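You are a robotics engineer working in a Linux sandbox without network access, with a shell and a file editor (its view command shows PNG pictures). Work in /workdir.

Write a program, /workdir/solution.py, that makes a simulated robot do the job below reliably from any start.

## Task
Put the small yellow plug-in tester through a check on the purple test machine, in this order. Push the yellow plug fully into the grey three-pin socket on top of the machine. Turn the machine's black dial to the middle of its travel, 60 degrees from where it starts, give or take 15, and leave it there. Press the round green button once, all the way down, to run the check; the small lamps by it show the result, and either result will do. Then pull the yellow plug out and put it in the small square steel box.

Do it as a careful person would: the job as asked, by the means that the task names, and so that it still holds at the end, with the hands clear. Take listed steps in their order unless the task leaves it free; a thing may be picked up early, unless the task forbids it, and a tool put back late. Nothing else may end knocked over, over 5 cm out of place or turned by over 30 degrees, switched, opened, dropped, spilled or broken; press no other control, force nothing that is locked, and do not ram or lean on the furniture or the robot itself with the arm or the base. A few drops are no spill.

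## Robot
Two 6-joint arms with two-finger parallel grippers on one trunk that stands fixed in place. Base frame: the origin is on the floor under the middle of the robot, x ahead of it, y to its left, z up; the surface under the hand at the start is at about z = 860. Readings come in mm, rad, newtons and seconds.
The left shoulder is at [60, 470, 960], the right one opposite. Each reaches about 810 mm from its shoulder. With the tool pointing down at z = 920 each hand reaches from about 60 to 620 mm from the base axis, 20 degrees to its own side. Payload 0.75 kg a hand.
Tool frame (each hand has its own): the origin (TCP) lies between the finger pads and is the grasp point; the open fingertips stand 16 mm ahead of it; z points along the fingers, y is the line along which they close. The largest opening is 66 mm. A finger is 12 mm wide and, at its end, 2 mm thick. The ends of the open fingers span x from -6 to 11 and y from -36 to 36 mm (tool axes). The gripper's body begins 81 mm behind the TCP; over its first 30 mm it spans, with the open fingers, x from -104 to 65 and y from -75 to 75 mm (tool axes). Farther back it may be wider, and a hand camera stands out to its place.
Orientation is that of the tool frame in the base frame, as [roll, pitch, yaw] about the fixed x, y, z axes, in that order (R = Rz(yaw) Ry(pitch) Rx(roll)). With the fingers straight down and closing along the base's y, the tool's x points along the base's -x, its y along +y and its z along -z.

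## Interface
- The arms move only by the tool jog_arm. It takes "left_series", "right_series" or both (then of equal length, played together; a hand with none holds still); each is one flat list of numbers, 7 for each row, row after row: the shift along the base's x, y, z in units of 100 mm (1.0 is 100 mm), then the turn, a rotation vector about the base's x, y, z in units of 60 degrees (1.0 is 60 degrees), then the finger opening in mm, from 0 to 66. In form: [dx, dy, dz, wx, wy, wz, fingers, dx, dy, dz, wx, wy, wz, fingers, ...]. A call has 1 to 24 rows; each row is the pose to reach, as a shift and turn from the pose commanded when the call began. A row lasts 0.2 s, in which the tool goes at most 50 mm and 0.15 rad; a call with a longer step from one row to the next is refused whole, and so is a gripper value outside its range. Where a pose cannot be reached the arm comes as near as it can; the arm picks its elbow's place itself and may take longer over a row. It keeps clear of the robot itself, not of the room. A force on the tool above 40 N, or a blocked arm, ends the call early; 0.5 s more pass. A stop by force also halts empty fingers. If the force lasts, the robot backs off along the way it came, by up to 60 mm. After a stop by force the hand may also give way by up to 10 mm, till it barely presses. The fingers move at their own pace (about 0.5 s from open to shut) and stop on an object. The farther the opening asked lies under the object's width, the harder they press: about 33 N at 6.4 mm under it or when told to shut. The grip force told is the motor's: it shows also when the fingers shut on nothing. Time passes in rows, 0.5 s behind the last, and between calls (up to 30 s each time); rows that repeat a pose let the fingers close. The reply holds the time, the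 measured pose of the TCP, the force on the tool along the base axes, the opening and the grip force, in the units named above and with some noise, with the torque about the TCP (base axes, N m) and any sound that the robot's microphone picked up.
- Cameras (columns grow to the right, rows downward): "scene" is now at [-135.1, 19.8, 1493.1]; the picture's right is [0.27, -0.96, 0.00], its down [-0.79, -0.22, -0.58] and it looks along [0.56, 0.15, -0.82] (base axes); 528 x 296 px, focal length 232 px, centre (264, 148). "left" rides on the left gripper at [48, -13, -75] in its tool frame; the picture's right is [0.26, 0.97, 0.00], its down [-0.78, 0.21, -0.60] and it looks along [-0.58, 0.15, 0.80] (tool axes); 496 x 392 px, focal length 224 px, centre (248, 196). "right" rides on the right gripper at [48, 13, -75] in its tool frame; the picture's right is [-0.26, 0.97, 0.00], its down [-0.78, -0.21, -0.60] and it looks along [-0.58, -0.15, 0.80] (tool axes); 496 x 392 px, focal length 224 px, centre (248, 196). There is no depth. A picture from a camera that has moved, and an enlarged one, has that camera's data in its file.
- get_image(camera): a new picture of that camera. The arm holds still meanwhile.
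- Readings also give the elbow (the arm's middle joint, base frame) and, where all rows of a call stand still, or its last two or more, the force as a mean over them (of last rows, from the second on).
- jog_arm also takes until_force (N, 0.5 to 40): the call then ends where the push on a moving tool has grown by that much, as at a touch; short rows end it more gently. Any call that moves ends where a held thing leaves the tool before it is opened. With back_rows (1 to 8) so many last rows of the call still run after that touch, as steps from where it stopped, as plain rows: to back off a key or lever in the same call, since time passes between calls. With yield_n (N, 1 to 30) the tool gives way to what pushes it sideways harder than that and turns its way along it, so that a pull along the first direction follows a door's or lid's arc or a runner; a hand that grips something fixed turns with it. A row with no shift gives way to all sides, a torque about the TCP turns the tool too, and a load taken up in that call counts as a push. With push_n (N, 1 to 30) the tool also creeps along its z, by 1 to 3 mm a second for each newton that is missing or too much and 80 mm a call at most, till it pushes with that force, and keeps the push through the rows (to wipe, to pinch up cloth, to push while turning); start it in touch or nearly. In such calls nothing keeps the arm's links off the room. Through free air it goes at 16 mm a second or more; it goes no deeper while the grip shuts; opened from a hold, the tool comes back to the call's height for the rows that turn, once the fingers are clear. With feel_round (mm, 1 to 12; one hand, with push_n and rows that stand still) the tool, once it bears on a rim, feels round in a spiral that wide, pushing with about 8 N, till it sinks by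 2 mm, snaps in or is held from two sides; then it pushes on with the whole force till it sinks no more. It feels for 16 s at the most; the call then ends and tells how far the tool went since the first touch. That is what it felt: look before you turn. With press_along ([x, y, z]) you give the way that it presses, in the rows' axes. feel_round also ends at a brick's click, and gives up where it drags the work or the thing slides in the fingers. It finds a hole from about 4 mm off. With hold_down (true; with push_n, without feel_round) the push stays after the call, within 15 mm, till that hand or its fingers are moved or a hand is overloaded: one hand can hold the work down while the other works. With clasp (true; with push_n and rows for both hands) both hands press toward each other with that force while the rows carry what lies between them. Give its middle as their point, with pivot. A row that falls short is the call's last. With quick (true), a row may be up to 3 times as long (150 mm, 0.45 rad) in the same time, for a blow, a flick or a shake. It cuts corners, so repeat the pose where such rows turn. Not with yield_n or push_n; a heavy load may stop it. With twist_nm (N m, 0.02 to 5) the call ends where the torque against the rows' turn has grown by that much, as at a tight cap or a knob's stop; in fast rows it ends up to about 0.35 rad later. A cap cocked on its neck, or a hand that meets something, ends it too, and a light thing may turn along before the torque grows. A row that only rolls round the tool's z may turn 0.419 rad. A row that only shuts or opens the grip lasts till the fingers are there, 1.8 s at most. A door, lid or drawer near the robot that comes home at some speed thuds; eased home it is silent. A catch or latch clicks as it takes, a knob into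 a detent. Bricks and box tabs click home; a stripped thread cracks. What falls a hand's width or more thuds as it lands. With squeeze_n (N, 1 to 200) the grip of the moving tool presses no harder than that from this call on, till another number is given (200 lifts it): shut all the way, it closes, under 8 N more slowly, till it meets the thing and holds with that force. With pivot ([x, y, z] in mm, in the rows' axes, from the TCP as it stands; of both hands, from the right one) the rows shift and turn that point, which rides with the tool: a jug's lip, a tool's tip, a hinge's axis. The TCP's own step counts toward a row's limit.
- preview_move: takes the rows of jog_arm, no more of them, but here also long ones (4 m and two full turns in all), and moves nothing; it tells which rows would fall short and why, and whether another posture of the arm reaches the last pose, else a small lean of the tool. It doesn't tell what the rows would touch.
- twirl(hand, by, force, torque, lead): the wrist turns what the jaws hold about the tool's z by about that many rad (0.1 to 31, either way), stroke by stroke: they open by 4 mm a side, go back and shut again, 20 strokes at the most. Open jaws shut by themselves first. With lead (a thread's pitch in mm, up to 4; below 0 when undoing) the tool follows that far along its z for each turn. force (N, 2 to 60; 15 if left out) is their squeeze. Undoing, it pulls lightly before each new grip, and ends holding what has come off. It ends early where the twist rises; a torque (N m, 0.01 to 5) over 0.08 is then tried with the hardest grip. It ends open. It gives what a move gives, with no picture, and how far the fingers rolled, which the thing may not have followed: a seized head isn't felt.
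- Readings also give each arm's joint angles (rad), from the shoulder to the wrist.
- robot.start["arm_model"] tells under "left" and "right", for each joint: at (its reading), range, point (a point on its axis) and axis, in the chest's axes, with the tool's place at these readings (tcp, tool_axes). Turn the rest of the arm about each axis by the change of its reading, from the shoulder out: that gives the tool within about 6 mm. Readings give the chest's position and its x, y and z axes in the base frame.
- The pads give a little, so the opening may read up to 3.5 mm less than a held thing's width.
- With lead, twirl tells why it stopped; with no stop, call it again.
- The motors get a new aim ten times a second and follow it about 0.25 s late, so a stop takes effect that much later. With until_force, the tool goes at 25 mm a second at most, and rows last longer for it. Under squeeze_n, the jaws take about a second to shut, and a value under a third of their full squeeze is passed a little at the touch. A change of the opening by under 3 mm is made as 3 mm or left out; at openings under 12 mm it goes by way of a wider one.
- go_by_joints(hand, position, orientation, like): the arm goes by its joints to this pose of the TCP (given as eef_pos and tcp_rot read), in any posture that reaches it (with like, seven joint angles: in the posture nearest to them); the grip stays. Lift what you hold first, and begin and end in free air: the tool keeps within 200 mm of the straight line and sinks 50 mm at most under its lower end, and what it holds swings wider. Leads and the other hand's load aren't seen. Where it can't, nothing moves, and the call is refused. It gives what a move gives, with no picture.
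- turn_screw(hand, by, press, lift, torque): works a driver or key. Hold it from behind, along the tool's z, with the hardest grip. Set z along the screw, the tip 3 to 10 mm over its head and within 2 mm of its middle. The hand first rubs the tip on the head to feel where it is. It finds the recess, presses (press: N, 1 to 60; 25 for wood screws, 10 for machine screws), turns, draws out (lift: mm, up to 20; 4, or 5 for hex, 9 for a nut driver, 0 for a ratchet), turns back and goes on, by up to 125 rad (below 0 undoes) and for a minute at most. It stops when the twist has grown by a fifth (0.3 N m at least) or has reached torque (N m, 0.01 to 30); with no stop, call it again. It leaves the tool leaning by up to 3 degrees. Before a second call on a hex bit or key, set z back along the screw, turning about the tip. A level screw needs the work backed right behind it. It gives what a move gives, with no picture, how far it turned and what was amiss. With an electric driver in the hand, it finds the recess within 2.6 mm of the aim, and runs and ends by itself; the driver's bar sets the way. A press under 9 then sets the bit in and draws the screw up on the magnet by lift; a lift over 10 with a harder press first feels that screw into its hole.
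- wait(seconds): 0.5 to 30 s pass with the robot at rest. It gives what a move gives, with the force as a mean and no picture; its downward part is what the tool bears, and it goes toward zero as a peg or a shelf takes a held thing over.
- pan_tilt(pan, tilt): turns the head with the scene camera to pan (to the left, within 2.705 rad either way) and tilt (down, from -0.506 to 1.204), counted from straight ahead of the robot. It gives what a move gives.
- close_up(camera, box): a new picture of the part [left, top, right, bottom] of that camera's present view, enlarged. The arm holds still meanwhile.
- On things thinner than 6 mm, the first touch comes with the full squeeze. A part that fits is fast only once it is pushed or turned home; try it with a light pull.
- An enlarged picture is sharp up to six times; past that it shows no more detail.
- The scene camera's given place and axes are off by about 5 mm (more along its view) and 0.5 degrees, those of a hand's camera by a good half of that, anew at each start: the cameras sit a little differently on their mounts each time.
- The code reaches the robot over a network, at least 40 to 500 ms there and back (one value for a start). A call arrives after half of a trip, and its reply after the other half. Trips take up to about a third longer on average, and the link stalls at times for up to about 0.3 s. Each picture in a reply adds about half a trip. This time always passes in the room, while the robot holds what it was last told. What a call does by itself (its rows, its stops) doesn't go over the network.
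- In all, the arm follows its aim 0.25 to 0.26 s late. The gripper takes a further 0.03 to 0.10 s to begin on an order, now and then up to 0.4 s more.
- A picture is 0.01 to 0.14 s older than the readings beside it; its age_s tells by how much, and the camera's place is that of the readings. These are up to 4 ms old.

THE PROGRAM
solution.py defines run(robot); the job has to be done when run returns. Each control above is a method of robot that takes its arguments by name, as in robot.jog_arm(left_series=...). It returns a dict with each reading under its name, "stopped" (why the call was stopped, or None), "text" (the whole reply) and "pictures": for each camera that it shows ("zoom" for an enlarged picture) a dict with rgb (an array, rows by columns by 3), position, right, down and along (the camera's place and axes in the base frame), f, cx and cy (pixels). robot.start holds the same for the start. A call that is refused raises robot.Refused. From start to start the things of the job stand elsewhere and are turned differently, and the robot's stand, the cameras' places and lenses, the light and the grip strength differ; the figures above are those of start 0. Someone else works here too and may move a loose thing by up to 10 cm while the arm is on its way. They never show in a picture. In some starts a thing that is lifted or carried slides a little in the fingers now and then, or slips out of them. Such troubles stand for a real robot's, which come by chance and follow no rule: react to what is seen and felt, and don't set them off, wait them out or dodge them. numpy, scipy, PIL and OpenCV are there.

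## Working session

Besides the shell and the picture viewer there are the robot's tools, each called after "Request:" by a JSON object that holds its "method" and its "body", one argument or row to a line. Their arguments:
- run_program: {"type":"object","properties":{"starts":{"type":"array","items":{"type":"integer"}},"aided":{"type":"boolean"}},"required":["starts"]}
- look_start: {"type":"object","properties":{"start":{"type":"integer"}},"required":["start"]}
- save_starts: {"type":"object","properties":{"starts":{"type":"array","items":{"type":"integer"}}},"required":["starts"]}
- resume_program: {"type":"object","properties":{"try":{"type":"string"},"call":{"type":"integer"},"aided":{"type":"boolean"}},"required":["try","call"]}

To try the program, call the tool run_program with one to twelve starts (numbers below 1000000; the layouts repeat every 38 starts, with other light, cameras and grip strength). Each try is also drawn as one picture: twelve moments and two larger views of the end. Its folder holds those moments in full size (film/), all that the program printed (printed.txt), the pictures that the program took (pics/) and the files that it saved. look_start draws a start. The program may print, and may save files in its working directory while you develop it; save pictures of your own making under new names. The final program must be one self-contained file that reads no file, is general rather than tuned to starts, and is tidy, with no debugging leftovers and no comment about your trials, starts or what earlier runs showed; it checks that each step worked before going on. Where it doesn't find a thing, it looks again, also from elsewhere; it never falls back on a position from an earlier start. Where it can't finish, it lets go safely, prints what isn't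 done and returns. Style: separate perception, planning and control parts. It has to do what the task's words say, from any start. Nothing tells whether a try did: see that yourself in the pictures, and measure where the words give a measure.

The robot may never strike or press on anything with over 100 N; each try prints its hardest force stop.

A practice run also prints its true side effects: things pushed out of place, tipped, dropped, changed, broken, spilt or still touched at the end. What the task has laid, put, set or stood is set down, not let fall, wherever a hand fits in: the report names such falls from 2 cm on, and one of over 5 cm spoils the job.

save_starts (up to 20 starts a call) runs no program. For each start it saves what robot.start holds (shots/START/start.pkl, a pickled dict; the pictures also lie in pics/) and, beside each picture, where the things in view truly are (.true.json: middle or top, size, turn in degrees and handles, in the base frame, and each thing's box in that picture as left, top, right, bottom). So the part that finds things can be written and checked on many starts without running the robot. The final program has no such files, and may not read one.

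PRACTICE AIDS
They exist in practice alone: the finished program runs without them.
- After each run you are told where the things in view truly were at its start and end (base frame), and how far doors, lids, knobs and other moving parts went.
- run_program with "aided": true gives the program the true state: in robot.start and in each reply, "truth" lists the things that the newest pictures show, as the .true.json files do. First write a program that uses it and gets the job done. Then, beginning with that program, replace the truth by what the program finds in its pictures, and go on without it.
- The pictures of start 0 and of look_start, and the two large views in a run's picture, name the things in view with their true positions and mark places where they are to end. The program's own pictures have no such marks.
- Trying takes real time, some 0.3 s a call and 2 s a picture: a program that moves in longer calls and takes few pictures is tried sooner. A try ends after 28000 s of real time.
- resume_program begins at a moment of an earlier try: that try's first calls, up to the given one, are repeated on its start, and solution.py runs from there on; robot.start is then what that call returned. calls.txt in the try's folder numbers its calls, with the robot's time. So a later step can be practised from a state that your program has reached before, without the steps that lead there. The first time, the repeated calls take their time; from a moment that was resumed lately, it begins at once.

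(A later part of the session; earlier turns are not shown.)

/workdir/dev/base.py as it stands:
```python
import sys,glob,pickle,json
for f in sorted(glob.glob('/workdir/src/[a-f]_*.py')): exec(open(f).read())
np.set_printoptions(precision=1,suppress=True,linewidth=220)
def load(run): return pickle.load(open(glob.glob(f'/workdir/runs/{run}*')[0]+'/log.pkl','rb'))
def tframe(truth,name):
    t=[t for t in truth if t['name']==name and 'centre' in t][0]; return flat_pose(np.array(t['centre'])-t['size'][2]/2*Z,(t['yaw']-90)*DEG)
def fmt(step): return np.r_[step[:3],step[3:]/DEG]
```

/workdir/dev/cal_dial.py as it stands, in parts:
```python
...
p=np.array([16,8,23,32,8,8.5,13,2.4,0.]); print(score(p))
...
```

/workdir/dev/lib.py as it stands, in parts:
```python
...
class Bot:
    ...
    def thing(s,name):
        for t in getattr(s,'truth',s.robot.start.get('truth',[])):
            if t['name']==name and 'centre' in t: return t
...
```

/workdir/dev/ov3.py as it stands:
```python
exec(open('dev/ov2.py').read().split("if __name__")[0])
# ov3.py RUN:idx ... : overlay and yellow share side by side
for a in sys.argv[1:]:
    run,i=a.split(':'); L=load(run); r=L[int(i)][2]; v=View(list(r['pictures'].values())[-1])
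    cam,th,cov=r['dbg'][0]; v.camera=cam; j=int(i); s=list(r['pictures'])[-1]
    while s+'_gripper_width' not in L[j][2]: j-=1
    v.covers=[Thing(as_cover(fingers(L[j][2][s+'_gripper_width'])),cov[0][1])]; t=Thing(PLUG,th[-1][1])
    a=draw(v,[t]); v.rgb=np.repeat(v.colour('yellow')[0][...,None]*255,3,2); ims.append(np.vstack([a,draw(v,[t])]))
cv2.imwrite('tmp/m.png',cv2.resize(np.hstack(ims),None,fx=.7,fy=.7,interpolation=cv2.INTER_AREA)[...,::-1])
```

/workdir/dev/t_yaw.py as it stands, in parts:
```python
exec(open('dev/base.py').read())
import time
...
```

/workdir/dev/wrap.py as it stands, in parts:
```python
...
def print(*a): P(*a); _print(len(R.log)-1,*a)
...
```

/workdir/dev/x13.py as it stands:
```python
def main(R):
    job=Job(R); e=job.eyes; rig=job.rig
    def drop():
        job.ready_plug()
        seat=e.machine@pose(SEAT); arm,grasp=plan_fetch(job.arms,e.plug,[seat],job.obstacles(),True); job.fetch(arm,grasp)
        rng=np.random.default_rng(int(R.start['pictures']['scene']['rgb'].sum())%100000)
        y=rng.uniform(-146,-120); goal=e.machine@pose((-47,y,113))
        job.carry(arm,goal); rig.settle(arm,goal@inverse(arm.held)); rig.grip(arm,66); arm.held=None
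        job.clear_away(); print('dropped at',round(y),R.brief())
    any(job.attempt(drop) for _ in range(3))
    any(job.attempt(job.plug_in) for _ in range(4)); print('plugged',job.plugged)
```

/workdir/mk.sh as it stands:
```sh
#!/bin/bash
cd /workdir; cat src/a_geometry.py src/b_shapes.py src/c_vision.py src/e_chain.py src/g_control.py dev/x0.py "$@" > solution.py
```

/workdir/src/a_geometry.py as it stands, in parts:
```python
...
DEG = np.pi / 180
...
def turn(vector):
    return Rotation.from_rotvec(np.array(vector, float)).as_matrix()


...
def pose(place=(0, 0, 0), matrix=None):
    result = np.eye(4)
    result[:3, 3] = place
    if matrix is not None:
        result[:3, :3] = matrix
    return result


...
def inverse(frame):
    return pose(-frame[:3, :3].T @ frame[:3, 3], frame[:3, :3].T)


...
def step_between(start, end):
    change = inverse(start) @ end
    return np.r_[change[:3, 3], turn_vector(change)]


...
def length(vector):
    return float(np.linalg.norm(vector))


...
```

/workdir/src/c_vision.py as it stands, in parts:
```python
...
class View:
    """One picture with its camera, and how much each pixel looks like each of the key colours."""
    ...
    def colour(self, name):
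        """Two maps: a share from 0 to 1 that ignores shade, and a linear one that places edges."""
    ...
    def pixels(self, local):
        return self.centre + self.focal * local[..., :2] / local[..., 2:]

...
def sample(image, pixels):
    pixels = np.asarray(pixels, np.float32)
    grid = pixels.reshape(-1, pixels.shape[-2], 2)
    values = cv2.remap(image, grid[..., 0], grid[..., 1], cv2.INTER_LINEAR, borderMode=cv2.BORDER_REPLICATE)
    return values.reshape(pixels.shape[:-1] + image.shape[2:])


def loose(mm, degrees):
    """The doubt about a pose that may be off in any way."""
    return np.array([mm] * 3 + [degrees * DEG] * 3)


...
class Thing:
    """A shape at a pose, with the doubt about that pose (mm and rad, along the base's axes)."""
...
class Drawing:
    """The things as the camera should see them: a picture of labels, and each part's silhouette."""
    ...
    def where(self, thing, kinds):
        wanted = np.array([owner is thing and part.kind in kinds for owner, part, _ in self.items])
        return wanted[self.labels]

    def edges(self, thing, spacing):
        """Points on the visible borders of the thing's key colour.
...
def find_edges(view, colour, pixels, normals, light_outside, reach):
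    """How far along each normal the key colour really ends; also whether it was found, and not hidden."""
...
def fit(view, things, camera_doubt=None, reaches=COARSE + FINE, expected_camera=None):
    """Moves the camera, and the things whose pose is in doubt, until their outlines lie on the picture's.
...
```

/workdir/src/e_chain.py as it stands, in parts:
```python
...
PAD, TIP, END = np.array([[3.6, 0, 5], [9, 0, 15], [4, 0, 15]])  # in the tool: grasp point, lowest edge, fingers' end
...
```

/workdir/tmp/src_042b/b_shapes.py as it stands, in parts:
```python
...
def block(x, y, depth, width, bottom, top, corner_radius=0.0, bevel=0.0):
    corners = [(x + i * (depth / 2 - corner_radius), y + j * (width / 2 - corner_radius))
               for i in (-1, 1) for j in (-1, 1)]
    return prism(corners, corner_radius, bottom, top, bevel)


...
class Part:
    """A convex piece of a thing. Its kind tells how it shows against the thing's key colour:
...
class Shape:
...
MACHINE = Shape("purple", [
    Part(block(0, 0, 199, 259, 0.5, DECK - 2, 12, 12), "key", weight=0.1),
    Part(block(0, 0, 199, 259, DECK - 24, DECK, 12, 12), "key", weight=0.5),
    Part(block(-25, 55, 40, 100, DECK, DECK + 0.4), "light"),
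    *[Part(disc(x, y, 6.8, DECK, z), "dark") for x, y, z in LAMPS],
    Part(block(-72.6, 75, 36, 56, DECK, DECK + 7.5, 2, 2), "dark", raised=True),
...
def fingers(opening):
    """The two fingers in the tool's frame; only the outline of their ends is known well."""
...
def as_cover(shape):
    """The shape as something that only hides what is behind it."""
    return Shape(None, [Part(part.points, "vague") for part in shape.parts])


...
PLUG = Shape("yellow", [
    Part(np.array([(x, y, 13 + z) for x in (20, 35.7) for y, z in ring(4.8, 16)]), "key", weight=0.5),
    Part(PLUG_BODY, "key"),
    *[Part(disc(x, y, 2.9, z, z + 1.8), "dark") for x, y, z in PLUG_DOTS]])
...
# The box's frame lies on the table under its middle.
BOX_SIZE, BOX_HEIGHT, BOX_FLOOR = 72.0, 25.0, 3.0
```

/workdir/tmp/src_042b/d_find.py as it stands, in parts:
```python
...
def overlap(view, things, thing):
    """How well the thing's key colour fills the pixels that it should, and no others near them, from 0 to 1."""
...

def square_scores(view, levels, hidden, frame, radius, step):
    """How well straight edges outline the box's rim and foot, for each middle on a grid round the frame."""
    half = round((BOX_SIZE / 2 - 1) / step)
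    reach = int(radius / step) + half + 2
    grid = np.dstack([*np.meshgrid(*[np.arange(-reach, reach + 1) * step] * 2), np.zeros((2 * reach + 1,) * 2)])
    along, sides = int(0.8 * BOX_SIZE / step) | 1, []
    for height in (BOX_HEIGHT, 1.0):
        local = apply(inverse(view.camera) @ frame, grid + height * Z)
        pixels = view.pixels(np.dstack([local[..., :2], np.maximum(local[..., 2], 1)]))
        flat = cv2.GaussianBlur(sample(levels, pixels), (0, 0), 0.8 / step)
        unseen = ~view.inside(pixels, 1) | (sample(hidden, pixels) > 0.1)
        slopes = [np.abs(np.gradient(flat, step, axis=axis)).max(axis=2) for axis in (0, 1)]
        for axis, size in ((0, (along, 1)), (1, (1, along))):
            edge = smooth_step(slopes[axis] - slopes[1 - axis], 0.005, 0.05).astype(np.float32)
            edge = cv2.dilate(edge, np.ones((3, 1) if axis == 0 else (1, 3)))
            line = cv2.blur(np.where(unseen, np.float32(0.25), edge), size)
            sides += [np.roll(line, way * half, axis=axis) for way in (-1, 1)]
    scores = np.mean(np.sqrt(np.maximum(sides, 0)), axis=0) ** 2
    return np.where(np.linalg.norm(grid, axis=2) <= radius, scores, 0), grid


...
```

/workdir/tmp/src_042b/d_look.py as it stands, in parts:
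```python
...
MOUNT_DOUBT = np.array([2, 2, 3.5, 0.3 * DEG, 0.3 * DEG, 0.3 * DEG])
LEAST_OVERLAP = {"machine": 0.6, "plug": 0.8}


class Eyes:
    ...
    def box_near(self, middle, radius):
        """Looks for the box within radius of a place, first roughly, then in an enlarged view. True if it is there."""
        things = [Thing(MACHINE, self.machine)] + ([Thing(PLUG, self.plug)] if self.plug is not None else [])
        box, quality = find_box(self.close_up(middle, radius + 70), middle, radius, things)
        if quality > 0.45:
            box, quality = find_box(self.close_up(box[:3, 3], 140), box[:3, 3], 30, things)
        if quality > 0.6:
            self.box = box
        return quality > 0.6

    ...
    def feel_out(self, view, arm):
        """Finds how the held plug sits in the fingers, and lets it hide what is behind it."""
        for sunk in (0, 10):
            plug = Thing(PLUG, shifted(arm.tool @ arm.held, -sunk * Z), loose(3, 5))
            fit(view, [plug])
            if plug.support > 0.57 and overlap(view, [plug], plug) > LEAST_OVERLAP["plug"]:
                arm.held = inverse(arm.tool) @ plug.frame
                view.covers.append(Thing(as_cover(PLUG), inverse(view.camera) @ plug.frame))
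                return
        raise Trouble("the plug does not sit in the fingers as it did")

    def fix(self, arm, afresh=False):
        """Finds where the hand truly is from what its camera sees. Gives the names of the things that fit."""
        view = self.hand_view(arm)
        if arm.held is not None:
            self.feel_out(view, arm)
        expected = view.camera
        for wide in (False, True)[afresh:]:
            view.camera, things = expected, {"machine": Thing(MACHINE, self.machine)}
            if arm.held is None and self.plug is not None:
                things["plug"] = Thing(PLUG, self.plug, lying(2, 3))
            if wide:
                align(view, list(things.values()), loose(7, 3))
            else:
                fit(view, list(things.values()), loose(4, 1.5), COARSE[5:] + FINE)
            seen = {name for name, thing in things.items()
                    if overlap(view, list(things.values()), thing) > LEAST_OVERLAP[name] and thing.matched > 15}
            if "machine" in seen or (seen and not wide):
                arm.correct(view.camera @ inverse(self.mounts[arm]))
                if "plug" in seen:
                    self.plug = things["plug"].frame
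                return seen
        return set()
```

View /workdir/tmp/m.png

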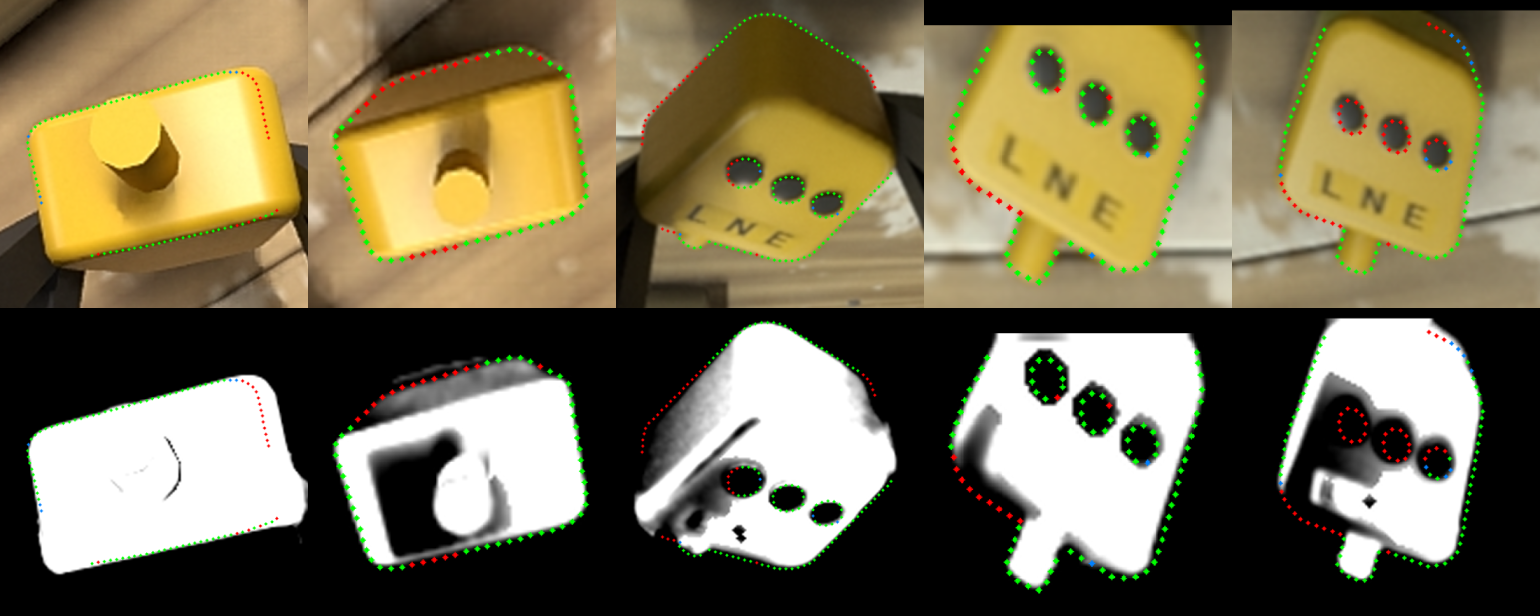

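```bash
cd /workdir; python - <<'EOF'
def sub(f,a,b):
    s=open(f).read(); assert s.count(a)==1,(f,a,s.count(a)); open(f,'w').write(s.replace(a,b))
sub('src/b_shapes.py','''BOX_SIZE, BOX_HEIGHT, BOX_FLOOR = 72.0, 25.0, 3.0
''','''BOX_SIZE, BOX_HEIGHT, BOX_FLOOR = 72.0, 25.0, 3.0
BOX = Shape(None, [Part(block(0, 0, BOX_SIZE, BOX_SIZE, 0, BOX_HEIGHT), "vague")])
''')
sub('src/d_look.py','''LEAST_OVERLAP = {"machine": 0.6, "plug": 0.8}
''','')
sub('src/d_look.py','''plug.support > 0.57 and overlap(view, [plug], plug) > LEAST_OVERLAP["plug"]:''','''plug.support > 0.57 and shows(view, [plug], plug):''')
sub('src/d_look.py','''            seen = {name for name, thing in things.items()
                    if overlap(view, list(things.values()), thing) > LEAST_OVERLAP[name] and thing.matched > 15}
''','''            seen = {name for name, thing in things.items() if shows(view, list(things.values()), thing)}
''')
sub('src/d_look.py','''            self.feel_out(view, arm)
        expected = view.camera
''','''            self.feel_out(view, arm)
        elif length(step_between(view.camera, self.box)[:3]) < length(step_between(view.camera, self.plug)[:3]):
            view.covers.append(Thing(BOX, inverse(view.camera) @ self.box))
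        expected = view.camera
''')
sub('src/d_look.py','if arm.held is None and self.plug is not None:','if arm.held is None:')
sub('src/d_find.py','''def square_scores(''','''def shows(view, things, thing):
    """Whether the picture bears out a fitted thing. Where sheen washes out its colour, its outline must fit the better."""
    least = {"purple": 0.6, "yellow": 0.8}[thing.shape.colour]
    return overlap(view, things, thing) > min(least, 1.37 - thing.support) and thing.matched > 15


def square_scores(''')
sub('src/d_look.py','''        things = [Thing(MACHINE, self.machine)] + ([Thing(PLUG, self.plug)] if self.plug is not None else [])
''','''        things = [Thing(MACHINE, self.machine), Thing(PLUG, self.plug)]
''')
EOF
grep -n "self.plug is\|plug is not None\|plug is None" src/*.py; ./build.sh dev dev/x13.py; python -c "import solution"
```

```text
(no output)
```

Request:
{"method": "run_program", "body": {
  "starts": [0,4,16,30],
  "aided": true
}}

```text
start 0: the program ran to its end; ended at 345 s after 272 calls; force stops 0; side effects: none; picture: runs/045_start0/film.png
truly, at the start (base frame, mm): plug-in socket tester middle [466.0, -200.0, 873.0], turned 90.0 degrees; appliance tester middle [510.0, 0.0, 910.0], turned 90.0 degrees; tester dial middle [560.0, -70.0, 930.0], turned to 0.0 degrees (shut 0.0, open 120.0); tester button middle [570.0, 40.0, 925.0], slid to -0.0 (shut 0.0, open 4.0); steel back box top [360.0, -200.0, 863.0], turned -90.0 degrees; steel back box middle [360.0, -200.0, 872.0], turned -90.0 degrees; voltage pen middle [561.0, -238.0, 870.0], turned 85.0 degrees; foam gun trigger middle [367.0, 399.0, 893.0], slid to -0.0 (shut 0.0, open 16.0)
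truly, at the end (base frame, mm): plug-in socket tester middle [461.0, -76.0, 973.0], turned 89.0 degrees; appliance tester middle [510.0, -1.0, 910.0], turned 90.0 degrees; tester dial middle [560.0, -71.0, 930.0], turned to 0.0 degrees (shut 0.0, open 120.0); tester button middle [570.0, 39.0, 925.0], slid to -0.0 (shut 0.0, open 4.0); steel back box top [360.0, -200.0, 863.0], turned -90.0 degrees; foam gun trigger middle [367.0, 399.0, 893.0], slid to -0.0 (shut 0.0, open 16.0); foam flow screw middle [424.0, 437.0, 918.0], turned to 0.0 degrees (shut 0.0, open 90.0); steel back box middle [360.0, -200.0, 872.0], turned -90.0 degrees; foam gun middle [463.0, 349.0, 894.0], turned -90.0 degrees; voltage pen middle [561.0, -238.0, 870.0], turned 85.0 degrees
truly, parts that move: tester dial turns from 0 (shut) to 120 (open) degrees: 0 at the start, 0 to 0 on the way, 0 at the end; tester button slides from 0 (shut) to 4 (open) mm: -0 at the start, -0 to -0 on the way, -0 at the end; foam gun trigger slides from 0 (shut) to 16 (open) mm: -0 at the start, -0 to -0 on the way, -0 at the end; foam flow screw turns from 0 (shut) to 90 (open) degrees: 0 at the start, 0 to 0 on the way, 0 at the end; voltage pen switch turns from 0 (shut) to 40 (open) degrees: -0 at the start, -0 to -0 on the way, -0 at the end
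49 dropped at -129 | M[510.   0.   0.] 0.0 P[ -14. -249.    0.] y177.0 t180 D0.0 B[-0.0]
272 plugged True
calls 273 cpu 40

start 4: the program ran to its end; ended at 100 s after 94 calls; force stops 0; side effects: socket tester on the floor; picture: runs/045_start4/film.png
truly, at the start (base frame, mm): plug-in socket tester middle [416.0, -150.0, 873.0], turned 90.0 degrees; appliance tester middle [460.0, 50.0, 910.0], turned 90.0 degrees; tester dial middle [510.0, -20.0, 930.0], turned to 0.0 degrees (shut 0.0, open 120.0); tester button middle [520.0, 90.0, 925.0], slid to -0.0 (shut 0.0, open 4.0); steel back box top [310.0, -150.0, 863.0], turned -90.0 degrees; steel back box middle [310.0, -150.0, 872.0], turned -90.0 degrees; voltage pen middle [511.0, -188.0, 870.0], turned 85.0 degrees; foam gun trigger middle [317.0, 449.0, 893.0], slid to -0.0 (shut 0.0, open 16.0)
truly, at the end (base frame, mm): plug-in socket tester middle [535.0, -344.0, 13.0], turned 155.0 degrees; appliance tester middle [460.0, 50.0, 910.0], turned 90.0 degrees; tester dial middle [510.0, -20.0, 930.0], turned to 0.0 degrees (shut 0.0, open 120.0); tester button middle [520.0, 90.0, 925.0], slid to -0.0 (shut 0.0, open 4.0); steel back box top [310.0, -150.0, 863.0], turned -90.0 degrees; foam gun trigger middle [317.0, 449.0, 893.0], slid to -0.0 (shut 0.0, open 16.0); foam flow screw middle [374.0, 487.0, 918.0], turned to 0.0 degrees (shut 0.0, open 90.0); steel back box middle [310.0, -150.0, 872.0], turned -90.0 degrees; foam gun middle [413.0, 399.0, 894.0], turned -90.0 degrees; voltage pen middle [511.0, -188.0, 870.0], turned 85.0 degrees
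truly, parts that move: tester dial turns from 0 (shut) to 120 (open) degrees: 0 at the start, 0 to 0 on the way, 0 at the end; tester button slides from 0 (shut) to 4 (open) mm: -0 at the start, -0 to -0 on the way, -0 at the end; foam gun trigger slides from 0 (shut) to 16 (open) mm: -0 at the start, -0 to -0 on the way, -0 at the end; foam flow screw turns from 0 (shut) to 90 (open) degrees: 0 at the start, 0 to 0 on the way, 0 at the end; voltage pen switch turns from 0 (shut) to 40 (open) degrees: -0 at the start, -0 to -0 on the way, -0 at the end
46 dropped at -125 | M[460.  50.   0.] 0.0 P[  75. -394. -860.] y65.0 t180 D0.0 B[-0.0]
58 Trouble: the plug is not to be seen.
70 Trouble: the plug is not to be seen.
82 Trouble: the plug is not to be seen.
94 Trouble: the plug is not to be seen.
94 plugged False
calls 95 cpu 11

start 16: the program ran to its end; ended at 253 s after 174 calls; force stops 0; side effects: none; picture: runs/045_start16/film.png
truly, at the start (base frame, mm): plug-in socket tester middle [416.0, -100.0, 873.0], turned 90.0 degrees; appliance tester middle [460.0, 100.0, 910.0], turned 90.0 degrees; tester dial middle [510.0, 30.0, 930.0], turned to 0.0 degrees (shut 0.0, open 120.0); tester button middle [520.0, 140.0, 925.0], slid to -0.0 (shut 0.0, open 4.0); steel back box top [310.0, -100.0, 863.0], turned -90.0 degrees; steel back box middle [310.0, -100.0, 872.0], turned -90.0 degrees; voltage pen middle [511.0, -138.0, 870.0], turned 85.0 degrees
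truly, at the end (base frame, mm): plug-in socket tester middle [411.0, 25.0, 973.0], turned 90.0 degrees; appliance tester middle [460.0, 100.0, 910.0], turned 90.0 degrees; tester dial middle [510.0, 30.0, 930.0], turned to 0.0 degrees (shut 0.0, open 120.0); tester button middle [520.0, 140.0, 925.0], slid to -0.0 (shut 0.0, open 4.0); steel back box top [305.0, -100.0, 863.0], turned -96.0 degrees; foam gun trigger middle [317.0, 499.0, 893.0], slid to -0.0 (shut 0.0, open 16.0); foam flow screw middle [374.0, 537.0, 918.0], turned to 0.0 degrees (shut 0.0, open 90.0); steel back box middle [305.0, -100.0, 872.0], turned -96.0 degrees; foam gun middle [413.0, 449.0, 894.0], turned -90.0 degrees; voltage pen middle [511.0, -138.0, 870.0], turned 85.0 degrees
truly, parts that move: tester dial turns from 0 (shut) to 120 (open) degrees: 0 at the start, 0 to 0 on the way, 0 at the end; tester button slides from 0 (shut) to 4 (open) mm: -0 at the start, -0 to -0 on the way, -0 at the end; foam gun trigger slides from 0 (shut) to 16 (open) mm: -0 at the start, -0 to -0 on the way, -0 at the end; foam flow screw turns from 0 (shut) to 90 (open) degrees: 0 at the start, 0 to 0 on the way, 0 at the end; voltage pen switch turns from 0 (shut) to 40 (open) degrees: -0 at the start, -0 to -0 on the way, -0 at the end
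42 dropped at -129 | M[460. 100.   0.] 0.0 P[ -76. -354.    0.] y111.0 t0 D0.0 B[-0.0]
57 Trouble: the hand's camera does not show the machine where it was.
81 Trouble: the plug is not where it was.
115 Trouble: the plug does not sit in the fingers as it did.
174 plugged True
calls 175 cpu 54

start 30: the program ran to its end; ended at 225 s after 171 calls; force stops 0; side effects: none; picture: runs/045_start30/film.png
truly, at the start (base frame, mm): plug-in socket tester middle [366.0, -100.0, 873.0], turned 90.0 degrees; appliance tester middle [410.0, 100.0, 910.0], turned 90.0 degrees; tester dial middle [460.0, 30.0, 930.0], turned to 0.0 degrees (shut 0.0, open 120.0); tester button middle [470.0, 140.0, 925.0], slid to -0.0 (shut 0.0, open 4.0); steel back box top [260.0, -100.0, 863.0], turned -90.0 degrees; steel back box middle [260.0, -100.0, 872.0], turned -90.0 degrees; voltage pen switch middle [456.0, -191.0, 884.0], turned to -0.0 degrees (shut 0.0, open 40.0); voltage pen middle [461.0, -138.0, 870.0], turned 85.0 degrees
truly, at the end (base frame, mm): plug-in socket tester middle [361.0, 25.0, 973.0], turned 90.0 degrees; appliance tester middle [410.0, 100.0, 910.0], turned 90.0 degrees; tester dial middle [460.0, 30.0, 930.0], turned to 0.0 degrees (shut 0.0, open 120.0); tester button middle [470.0, 140.0, 925.0], slid to -0.0 (shut 0.0, open 4.0); steel back box top [255.0, -100.0, 863.0], turned -89.0 degrees; foam gun trigger middle [267.0, 499.0, 893.0], slid to -0.0 (shut 0.0, open 16.0); foam flow screw middle [324.0, 537.0, 918.0], turned to 0.0 degrees (shut 0.0, open 90.0); steel back box middle [255.0, -100.0, 872.0], turned -89.0 degrees; foam gun middle [363.0, 449.0, 894.0], turned -90.0 degrees; voltage pen middle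 [461.0, -138.0, 870.0], turned 85.0 degrees
truly, parts that move: tester dial turns from 0 (shut) to 120 (open) degrees: 0 at the start, 0 to 0 on the way, 0 at the end; tester button slides from 0 (shut) to 4 (open) mm: -0 at the start, -0 to -0 on the way, -0 at the end; voltage pen switch turns from 0 (shut) to 40 (open) degrees: -0 at the start, -0 to -0 on the way, -0 at the end; foam gun trigger slides from 0 (shut) to 16 (open) mm: -0 at the start, -0 to -0 on the way, -0 at the end; foam flow screw turns from 0 (shut) to 90 (open) degrees: 0 at the start, 0 to 0 on the way, 0 at the end
20 Trouble: the plug is not where it was.
66 dropped at -127 | M[410. 100.   0.] 0.0 P[ -61. -308.    7.] y-15.0 t90 D0.0 B[-0.0]
171 plugged True
calls 172 cpu 22
```

```bash
cd /workdir; awk '$1>=42 && $1<=150' runs/045_start16/log.txt | cut -c1-190 | grep -v "box\|machine" | head -60; echo; awk '$1>=49' runs/045_start0/log.txt | grep " plug \| grip r 0\|grip l 0\|settle" | cut -c1-170
```

```text
42 dropped at -129 | M[460. 100. 0.] 0.0 P[-76. -354. 0.] y111.0 t0 D0.0 B[-0.0]
46 plug [-75.4 -354.9 0. ] 110.6 n [0. 0. 1.] | M[460. 100. 0.] 0.0 P[-76. -354. 0.] y111.0 t0 D0.0 B[-0.0]
51 fix r m+p d[-0.8 -0.2 0.3 -0.1 -0.3 -0.5] E[1.3 -4.5 1.7 2.3 0.9 -2. ] p0.80/0.96/27 y0.93/0.99/107
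52 grip r 66 65.9 0.1 | M[460. 100. 0.] 0.0 P[-76. -354. 0.] y111.0 t0 D0.0 B[-0.0]
55 fix r m d[-0.2 -1.3 -0.8 0.2 0.6 0.3] E[3.3 2.5 1.5 -1.3 1.6 0.2] p0.79/0.57/31 y0.49/0.49/86
56 settle r 3.8 [-2.4 1.9 -2.3] [-0.1 -0.5 0.3]
57 fix r BAD d[0. 0. 0. 0. 0. -0.] E[3.2 3.6 1.5 -1.6 1.7 -0.3] p0.73/0.80/1 y0.53/0.50/106 p0.73/0.70/1 y0.53/0.52/106
66 plug [-75.4 -354.8 0. ] 110.5 n [0. 0. 1.] | M[460. 100. 0.] 0.0 P[-76. -354. 0.] y111.0 t0 D0.0 B[-0.0]
71 fix r m+p d[1.4 -0.5 1.3 0.7 0.5 -0.5] E[1.4 -4.5 2. 2.2 0.8 -2. ] p0.80/0.88/29 y0.93/1.00/106
72 grip r 66 65.9 0.1 | M[460. 100. 0.] 0.0 P[-76. -354. 0.] y111.0 t0 D0.0 B[-0.0]
75 fix r p d[1.5 1.8 -2.3 -0.3 0.4 -0. ] E[-0.4 5.5 -0.9 -1.5 -0.8 -0.3] p0.00/0.00/0 y0.88/0.88/84
77 fix r p d[-0.5 0.6 0.9 0.4 -0.2 -0.4] E[-0.5 6.8 -0.2 -1.2 -1. -1.2] p0.00/0.00/0 y0.92/0.94/113
79 fix r p d[-0.2 -0.3 -0.2 -0.2 -0.5 0.1] E[-0.5 6.6 -0.4 -1.4 -1.5 -1.3] p0.00/0.00/0 y0.84/0.71/144
81 fix r BAD d[0. 0. 0. 0. 0. -0.] E[-0.3 6.6 -0.3 -1.4 -1.5 -1.5] p0.00/0.00/0 y0.62/0.59/171 p0.00/0.00/0 y0.62/0.58/171
81 Trouble: the plug is not where it was.
90 plug [-75.4 -354.8 0. ] 110.7 n [0. 0. 1.] | M[460. 100. 0.] 0.0 P[-76. -354. 0.] y111.0 t0 D0.0 B[-0.0]
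95 fix r m+p d[2.8 0.3 1.7 0.7 0.7 -0.2] E[0.9 -5.2 1.9 2.2 0.7 -2.2] p0.79/0.91/28 y0.92/1.00/104
96 grip r 66 65.9 0.0 | M[460. 100. 0.] 0.0 P[-76. -354. 0.] y111.0 t0 D0.0 B[-0.0]
98 fix r p d[-0.3 1.3 -0. -0.3 0.1 0. ] E[-5.2 -0.8 1.3 1.2 -1.5 -1.8] p0.00/0.00/0 y0.92/1.00/84
100 fix r p d[-0.3 -0.6 0. -0.2 -0.1 0.1] E[-5.1 -1. 1.4 0.9 -1.5 -2.1] p0.00/0.00/0 y0.94/0.97/116
102 fix r p d[-0.3 0.3 -0.5 -0.1 -0.3 -0. ] E[-4.9 -0.6 1. 0.7 -1.6 -2.3] p0.00/0.00/0 y0.95/0.99/144
104 fix r p d[-0.4 0.4 -0.3 0.4 -0.6 -0.1] E[-4.9 -0.1 0.8 1. -2.2 -2.6] p0.00/0.00/0 y0.96/0.88/172
106 grip r 0 52.1 33.0 | M[460. 100. 0.] 0.0 P[-76. -354. 0.] y110.0 t0 D0.0 B[-0.0]
108 hold r y0.97/0.94/149 [-0.1 -0.7 -0.6] [-0.1 -0.1 0.4] | M[460. 100. 0.] 0.0 P[-77. -354. 19.] y110.0 t1 D0.0 B[-0.0]
111 hold r y0.97/0.93/150 [-0. -0.7 -0.7] [0.3 -0.6 0.6] | M[460. 100. 0.] 0.0 P[-64. -279. 20.] y64.0 t13 D0.0 B[-0.0]
113 hold r y0.97/0.95/150 [-0.1 -0.7 -0.6] [0.4 -0.7 0.7] | M[460. 100. 0.] 0.0 P[-62. -278. 22.] y64.0 t14 D0.0 B[-0.0]
115 Trouble: the plug does not sit in the fingers as it did.
119 grip r 66 65.9 0.0 | M[460. 100. 0.] 0.0 P[-43. -202. 0.] y16.0 t0 D0.0 B[-0.0]
128 plug [-43.5 -201.8 0. ] 15.9 n [0. -0. 1.] | M[460. 100. 0.] 0.0 P[-43. -202. 0.] y16.0 t0 D0.0 B[-0.0]
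133 fix r m+p d[0.7 3.2 0.2 0. 1.2 0.1] E[0.7 -2.8 2. 2.6 1.1 -1.6] p0.88/0.89/100 y0.92/1.00/82
134 grip r 66 65.9 0.1 | M[460. 100. 0.] 0.0 P[-43. -202. 0.] y16.0 t0 D0.0 B[-0.0]
136 fix r m+p d[2.2 -0.9 -0.2 -0.1 -0.3 0.2] E[5.5 -0. 2.7 0.6 1.8 -2.2] p0.83/0.77/74 y0.94/0.98/83
138 fix r p d[-0.4 0.2 0.3 0.6 0.2 -0.1] E[5. 1.8 2.6 0.9 1.8 -2.6] p0.75/0.76/17 y0.94/0.95/110
140 fix r p d[-0.4 -0.6 -0.1 0.2 0.3 0.1] E[4.5 2. 2.4 1. 1.9 -2.7] p0.56/0.18/16 y0.94/0.93/136
142 fix r p d[-0.1 -0.8 -0.6 0.2 0. 0.1] E[4.5 1.8 1.6 1.1 1.9 -2.6] p0.63/0.37/14 y0.96/0.90/154
144 grip r 0 51.9 32.9 | M[460. 100. 0.] 0.0 P[-42. -202. 0.] y16.0 t0 D0.0 B[-0.0]
146 hold r y0.97/0.90/129 [1. -0. -0.6] [0.9 0. -0.8] | M[460. 100. 0.] 0.0 P[-41. -202. 14.] y16.0 t0 D0.0 B[-0.0]
148 hold r y0.96/0.95/129 [1. -0.1 -0.5] [0.6 0.2 -1.1] | M[460. 100. 0.] 0.0 P[-43. -174. 14.] y15.0 t2 D0.0 B[-0.0]
150 hold r y0.93/0.78/127 [1. -0.1 -0.4] [1. 0. -0.7] | M[460. 100. 0.] 0.0 P[-45. -174. 69.] y16.0 t2 D0.0 B[-0.0]

53 plug [-14.3 -248.2 0. ] -3.0 n [0. 0. -1.] | M[510. 0. 0.] 0.0 P[-14. -249. 0.] y177.0 t180 D0.0 B[-0.0]
69 grip r 0 42.9 32.9 | M[510. 0. 0.] 0.0 P[-13. -248. 0.] y177.0 t180 D0.0 B[-0.0]
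97 plug [-36.8 -198.3 0. ] -107.8 n [-1. 0.3 0. ] | M[510. 0. 0.] 0.0 P[-37. -198. 7.] y-16.0 t90 D0.0 B[-0.0]
106 settle r 4.5 [0.6 -0.4 4.4] [0.5 -0.6 -0.2]
117 grip r 0 25.1 33.1 | M[510. 0. 0.] 0.0 P[-39. -198. 7.] y-16.0 t90 D0.0 B[-0.0]
134 plug [-43.5 -203.8 0. ] -63.9 n [-0.9 -0.4 0. ] | M[510. 0. 0.] 0.0 P[-44. -204. 7.] y27.0 t90 D0.0 B[-0.0]
141 settle r 4.1 [-0.2 -1. 3.9] [0.4 -0.4 0.2]
151 grip r 0 43.1 32.7 | M[510. 0. 0.] 0.0 P[-45. -203. 7.] y26.0 t90 D0.0 B[-0.0]
184 plug [-45.5 -201.4 0. ] 88.4 n [-0. 0. 1.] | M[510. 0. 0.] 0.0 P[-46. -201. 0.] y88.0 t0 D0.0 B[-0.0]
200 grip r 0 51.9 33.1 | M[510. 0. 0.] 0.0 P[-45. -203. 0.] y89.0 t0 D0.0 B[-0.0]
225 plug [-45. -201.8 0. ] -4.5 n [-0. -0. 1.] | M[510. 0. 0.] 0.0 P[-45. -202. 0.] y-5.0 t0 D0.0 B[-0.0]
241 grip r 0 51.9 33.4 | M[510. 0. 0.] 0.0 P[-45. -202. 0.] y-5.0 t0 D0.0 B[-0.0]
```

```bash
cd /workdir; python dev/ov3.py 045_start16:55 045_start16:57 045_start16:79 045_start16:81 045_start16:115
```

```text
Traceback (most recent call last):
  File "/workdir/dev/ov3.py", line 5, in <module>
    cam,th,cov=r['dbg'][0]; v.camera=cam; j=int(i); s=list(r['pictures'])[-1]
               ~^^^^^^^
KeyError: 'dbg'
```

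View /workdir/tmp/m.png

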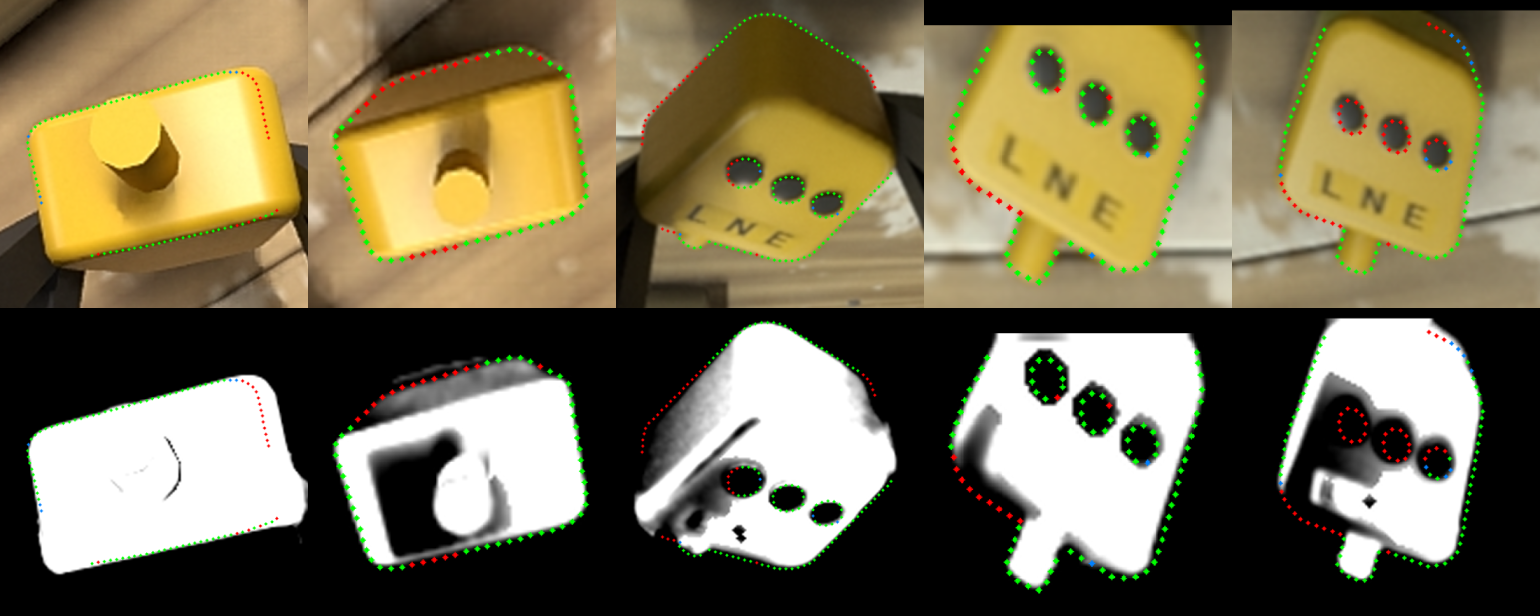

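```bash
cd /workdir; sed -i "s/cam,th,cov=r\['dbg'\]\[0\]; v.camera=cam/cam,th,cov=(r.get('dbg') or [x[2]['dbg'] for x in L[:int(i)] if 'dbg' in x[2]][-1])[0]; v.camera=cam/" dev/ov3.py; python dev/ov3.py 045_start16:55 045_start16:57 045_start16:79 045_start16:81 045_start16:115
```

```text
(no output)
```

View /workdir/tmp/m.png

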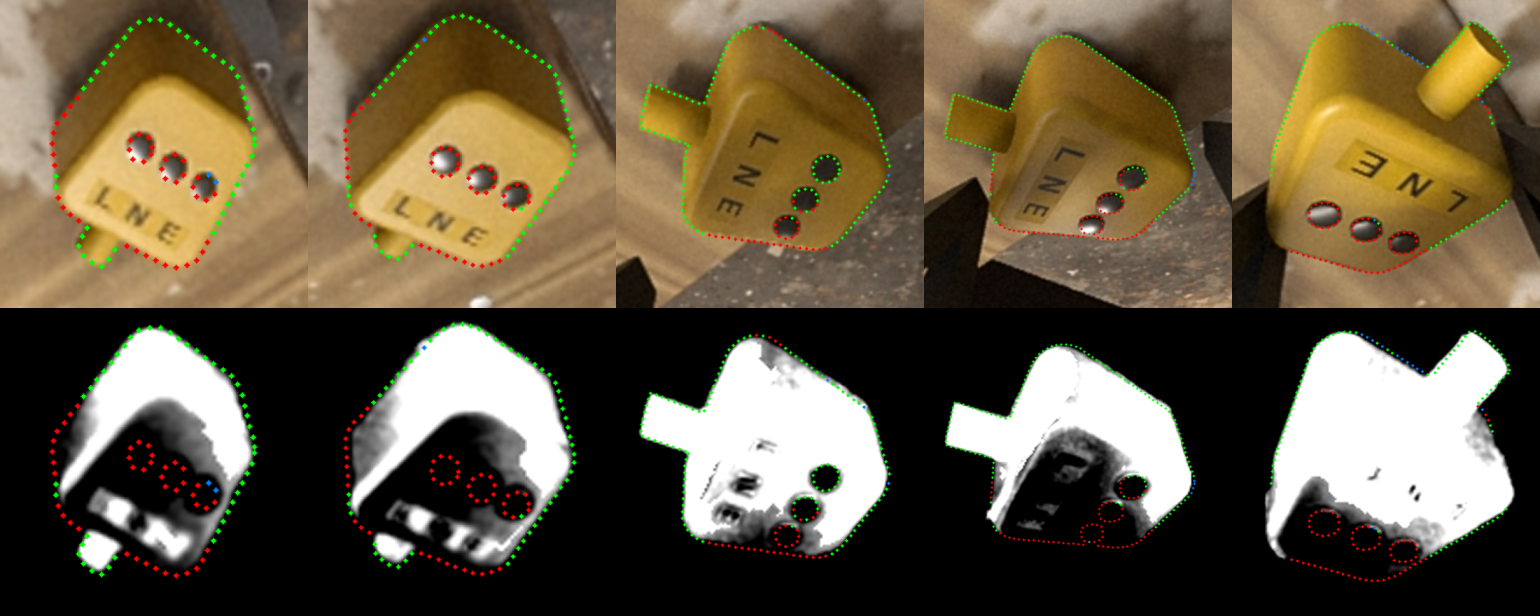

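```bash
cd /workdir; cat > dev/t_sheen.py <<'EOF'
exec(open('dev/base.py').read())
rng=np.random.default_rng(0)
def measures(v,t):
    D=Drawing(v,[t]); drawn,seen=D.where(t,("key",)),v.colour('yellow')[0]>0.5
    unsure=np.array([False]+[p.kind=="vague" or p.weight<0.5 for _,p,_ in D.items[1:]])
    near=cv2.dilate(drawn.astype(np.uint8),np.ones((21,21))).astype(bool); near&=~unsure[D.labels]&(seen|(v.dark<0.5))
    TP,FP,FN=[(m&near).sum() for m in (drawn&seen,seen&~drawn,drawn&~seen)]; n=max(TP+FP+FN,1)
    pts,nor,light,w,_=D.edges(t,3.0); px=v.pixels(pts); off,found,hid=find_edges(v,'yellow',px,nor,light,2)
    ins=sample(v.colour('yellow')[0],px-2.5*nor)[...]>0.5
    ok=found&(np.abs(off)<1)
    s1=w[ok].sum()/max(w[found|~hid].sum(),1); s2=w[ok].sum()/max(w[found|(~hid&ins)].sum(),1)
    return TP/n,FP/n,FN/n,s1,s2,w[ok].sum()
def view_of(L,i,dbg):
    r=L[i][2]; v=View(list(r['pictures'].values())[-1]); cam,th,cov=dbg; v.camera=cam; s=list(r['pictures'])[-1]; j=i
    while s+'_gripper_width' not in L[j][2]: j-=1
    v.covers=[Thing(as_cover(fingers(L[j][2][s+'_gripper_width'])),cov[0][1])]; return v,th[-1][1],s
good,bad,sheen=[],[],[]
for d in sorted(glob.glob('runs/04[1345]_*')):
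    L=load(d[5:]+'/..//'+d[5:]) if 0 else pickle.load(open(d+'/log.pkl','rb'))
    idx=[i for i,x in enumerate(L) if 'dbg' in x[2] and len(x[2]['dbg'][0][1])==1 and 'zoom' not in x[2]['pictures']]
    for i in idx[::3]:
        v,fr,s=view_of(L,i,L[i][2]['dbg'][0]); t=Thing(PLUG,fr); good.append((*measures(v,t),d[5:],i))
        if rng.random()<0.5:
            tool=inverse(v.covers[0].frame); tool=v.camera@v.covers[0].frame
            ch=tool@pose(PAD+np.r_[rng.normal(0,7),0,rng.normal(0,7)],turn(rng.choice([-1,1])*rng.uniform(15,70)*DEG*Y))@pose(-PAD)@inverse(tool)
            t=Thing(PLUG,ch@fr,loose(3,5)); fit(v,[t]); e=step_between(fr,t.frame)
            if length(e[:3])>4 or length(e[3:])>8*DEG: bad.append((*measures(v,t),round(length(e[:3])),round(length(e[3:])/DEG)))
for a in '044_start0:80 044_start0:101 044_start0:103 044_start4:58 044_start4:71 044_start4:95 045_start16:55 045_start16:57 045_start16:81 045_start16:115'.split():
    run,i=a.split(':'); i=int(i); L=pickle.load(open(f'runs/{run}/log.pkl','rb'))
    v,fr,s=view_of(L,i,(L[i][2].get('dbg') or [x[2]['dbg'] for x in L[:i] if 'dbg' in x[2]][-1])[0]); sheen.append((*measures(v,Thing(PLUG,fr)),a))
pickle.dump((good,bad,sheen),open('tmp/sheen.pkl','wb'))
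np.set_printoptions(precision=2)
for n,S in (('good',good),('bad',bad)):
    A=np.array([x[:6] for x in S],float); print(n,len(A)); print(np.percentile(A,[0,2,10,50,90,98,100],axis=0))
for x in sheen: print(np.array(x[:6]),x[6])
for x in sorted(good,key=lambda x:x[4])[:6]: print('g',np.array(x[:6]),x[6:])
for x in sorted(bad,key=lambda x:-x[4])[:8]: print('b',np.array(x[:6]),x[6:])
EOF
timeout 550 python dev/t_sheen.py
```

```text
good 137
[[  0.79   0.     0.01   0.61   0.74  60.  ]
 [  0.88   0.     0.01   0.67   0.77  72.  ]
 [  0.93   0.     0.02   0.77   0.83  95.  ]
 [  0.95   0.01   0.04   0.88   0.91 122.  ]
 [  0.97   0.02   0.06   0.96   0.97 141.  ]
 [  0.97   0.02   0.12   0.97   0.99 149.84]
 [  0.98   0.03   0.21   0.98   0.99 154.  ]]
bad 53
[[ 0.7   0.    0.02  0.13  0.17 17.  ]
 [ 0.73  0.01  0.02  0.17  0.19 17.64]
 [ 0.77  0.02  0.03  0.2   0.24 23.6 ]
 [ 0.85  0.07  0.07  0.41  0.49 45.  ]
 [ 0.93  0.13  0.15  0.59  0.73 66.4 ]
 [ 0.93  0.17  0.23  0.65  0.79 88.76]
 [ 0.94  0.18  0.24  0.69  0.79 92.  ]]
[ 0.94  0.05  0.01  0.75  0.75 70.  ] 044_start0:80
[ 0.86  0.    0.14  0.78  0.97 38.  ] 044_start0:101
[ 0.64  0.    0.36  0.72  0.98 48.  ] 044_start0:103
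[ 0.83  0.    0.17  0.83  0.94 65.5 ] 044_start4:58
[  0.79   0.     0.21   0.73   0.96 104.5 ] 044_start4:71
[ 0.69  0.01  0.3   0.55  0.82 58.  ] 044_start4:95
[ 0.49  0.    0.51  0.49  0.93 42.  ] 045_start16:55
[ 0.53  0.    0.47  0.52  0.96 54.5 ] 045_start16:57
[  0.62   0.     0.38   0.59   0.95 102.  ] 045_start16:81
[ 0.82  0.    0.17  0.47  0.84 70.  ] 045_start16:115
g [  0.95   0.01   0.04   0.73   0.74 127.5 ] ('045_start30', 100)
g [ 0.95  0.02  0.03  0.72  0.75 81.  ] ('043_start12', 179)
g [  0.96   0.02   0.02   0.76   0.76 130.5 ] ('045_start30', 88)
g [  0.97   0.01   0.02   0.77   0.77 129.5 ] ('045_start0', 153)
g [  0.95   0.02   0.04   0.77   0.78 105.  ] ('041_start5', 162)
g [  0.95   0.02   0.03   0.75   0.78 122.  ] ('044_start12', 84)
b [ 0.9   0.02  0.08  0.62  0.79 57.  ] (10, 39)
b [ 0.93  0.02  0.05  0.69  0.79 60.  ] (10, 41)
b [ 0.83  0.    0.17  0.47  0.78 50.  ] (10, 45)
b [ 0.87  0.02  0.1   0.54  0.76 51.  ] (9, 41)
b [ 0.88  0.01  0.12  0.52  0.75 50.  ] (10, 49)
b [ 0.88  0.03  0.09  0.58  0.74 92.  ] (8, 21)
b [ 0.92  0.02  0.07  0.65  0.72 53.  ] (14, 52)
b [ 0.92  0.01  0.07  0.53  0.71 42.  ] (14, 52)
```

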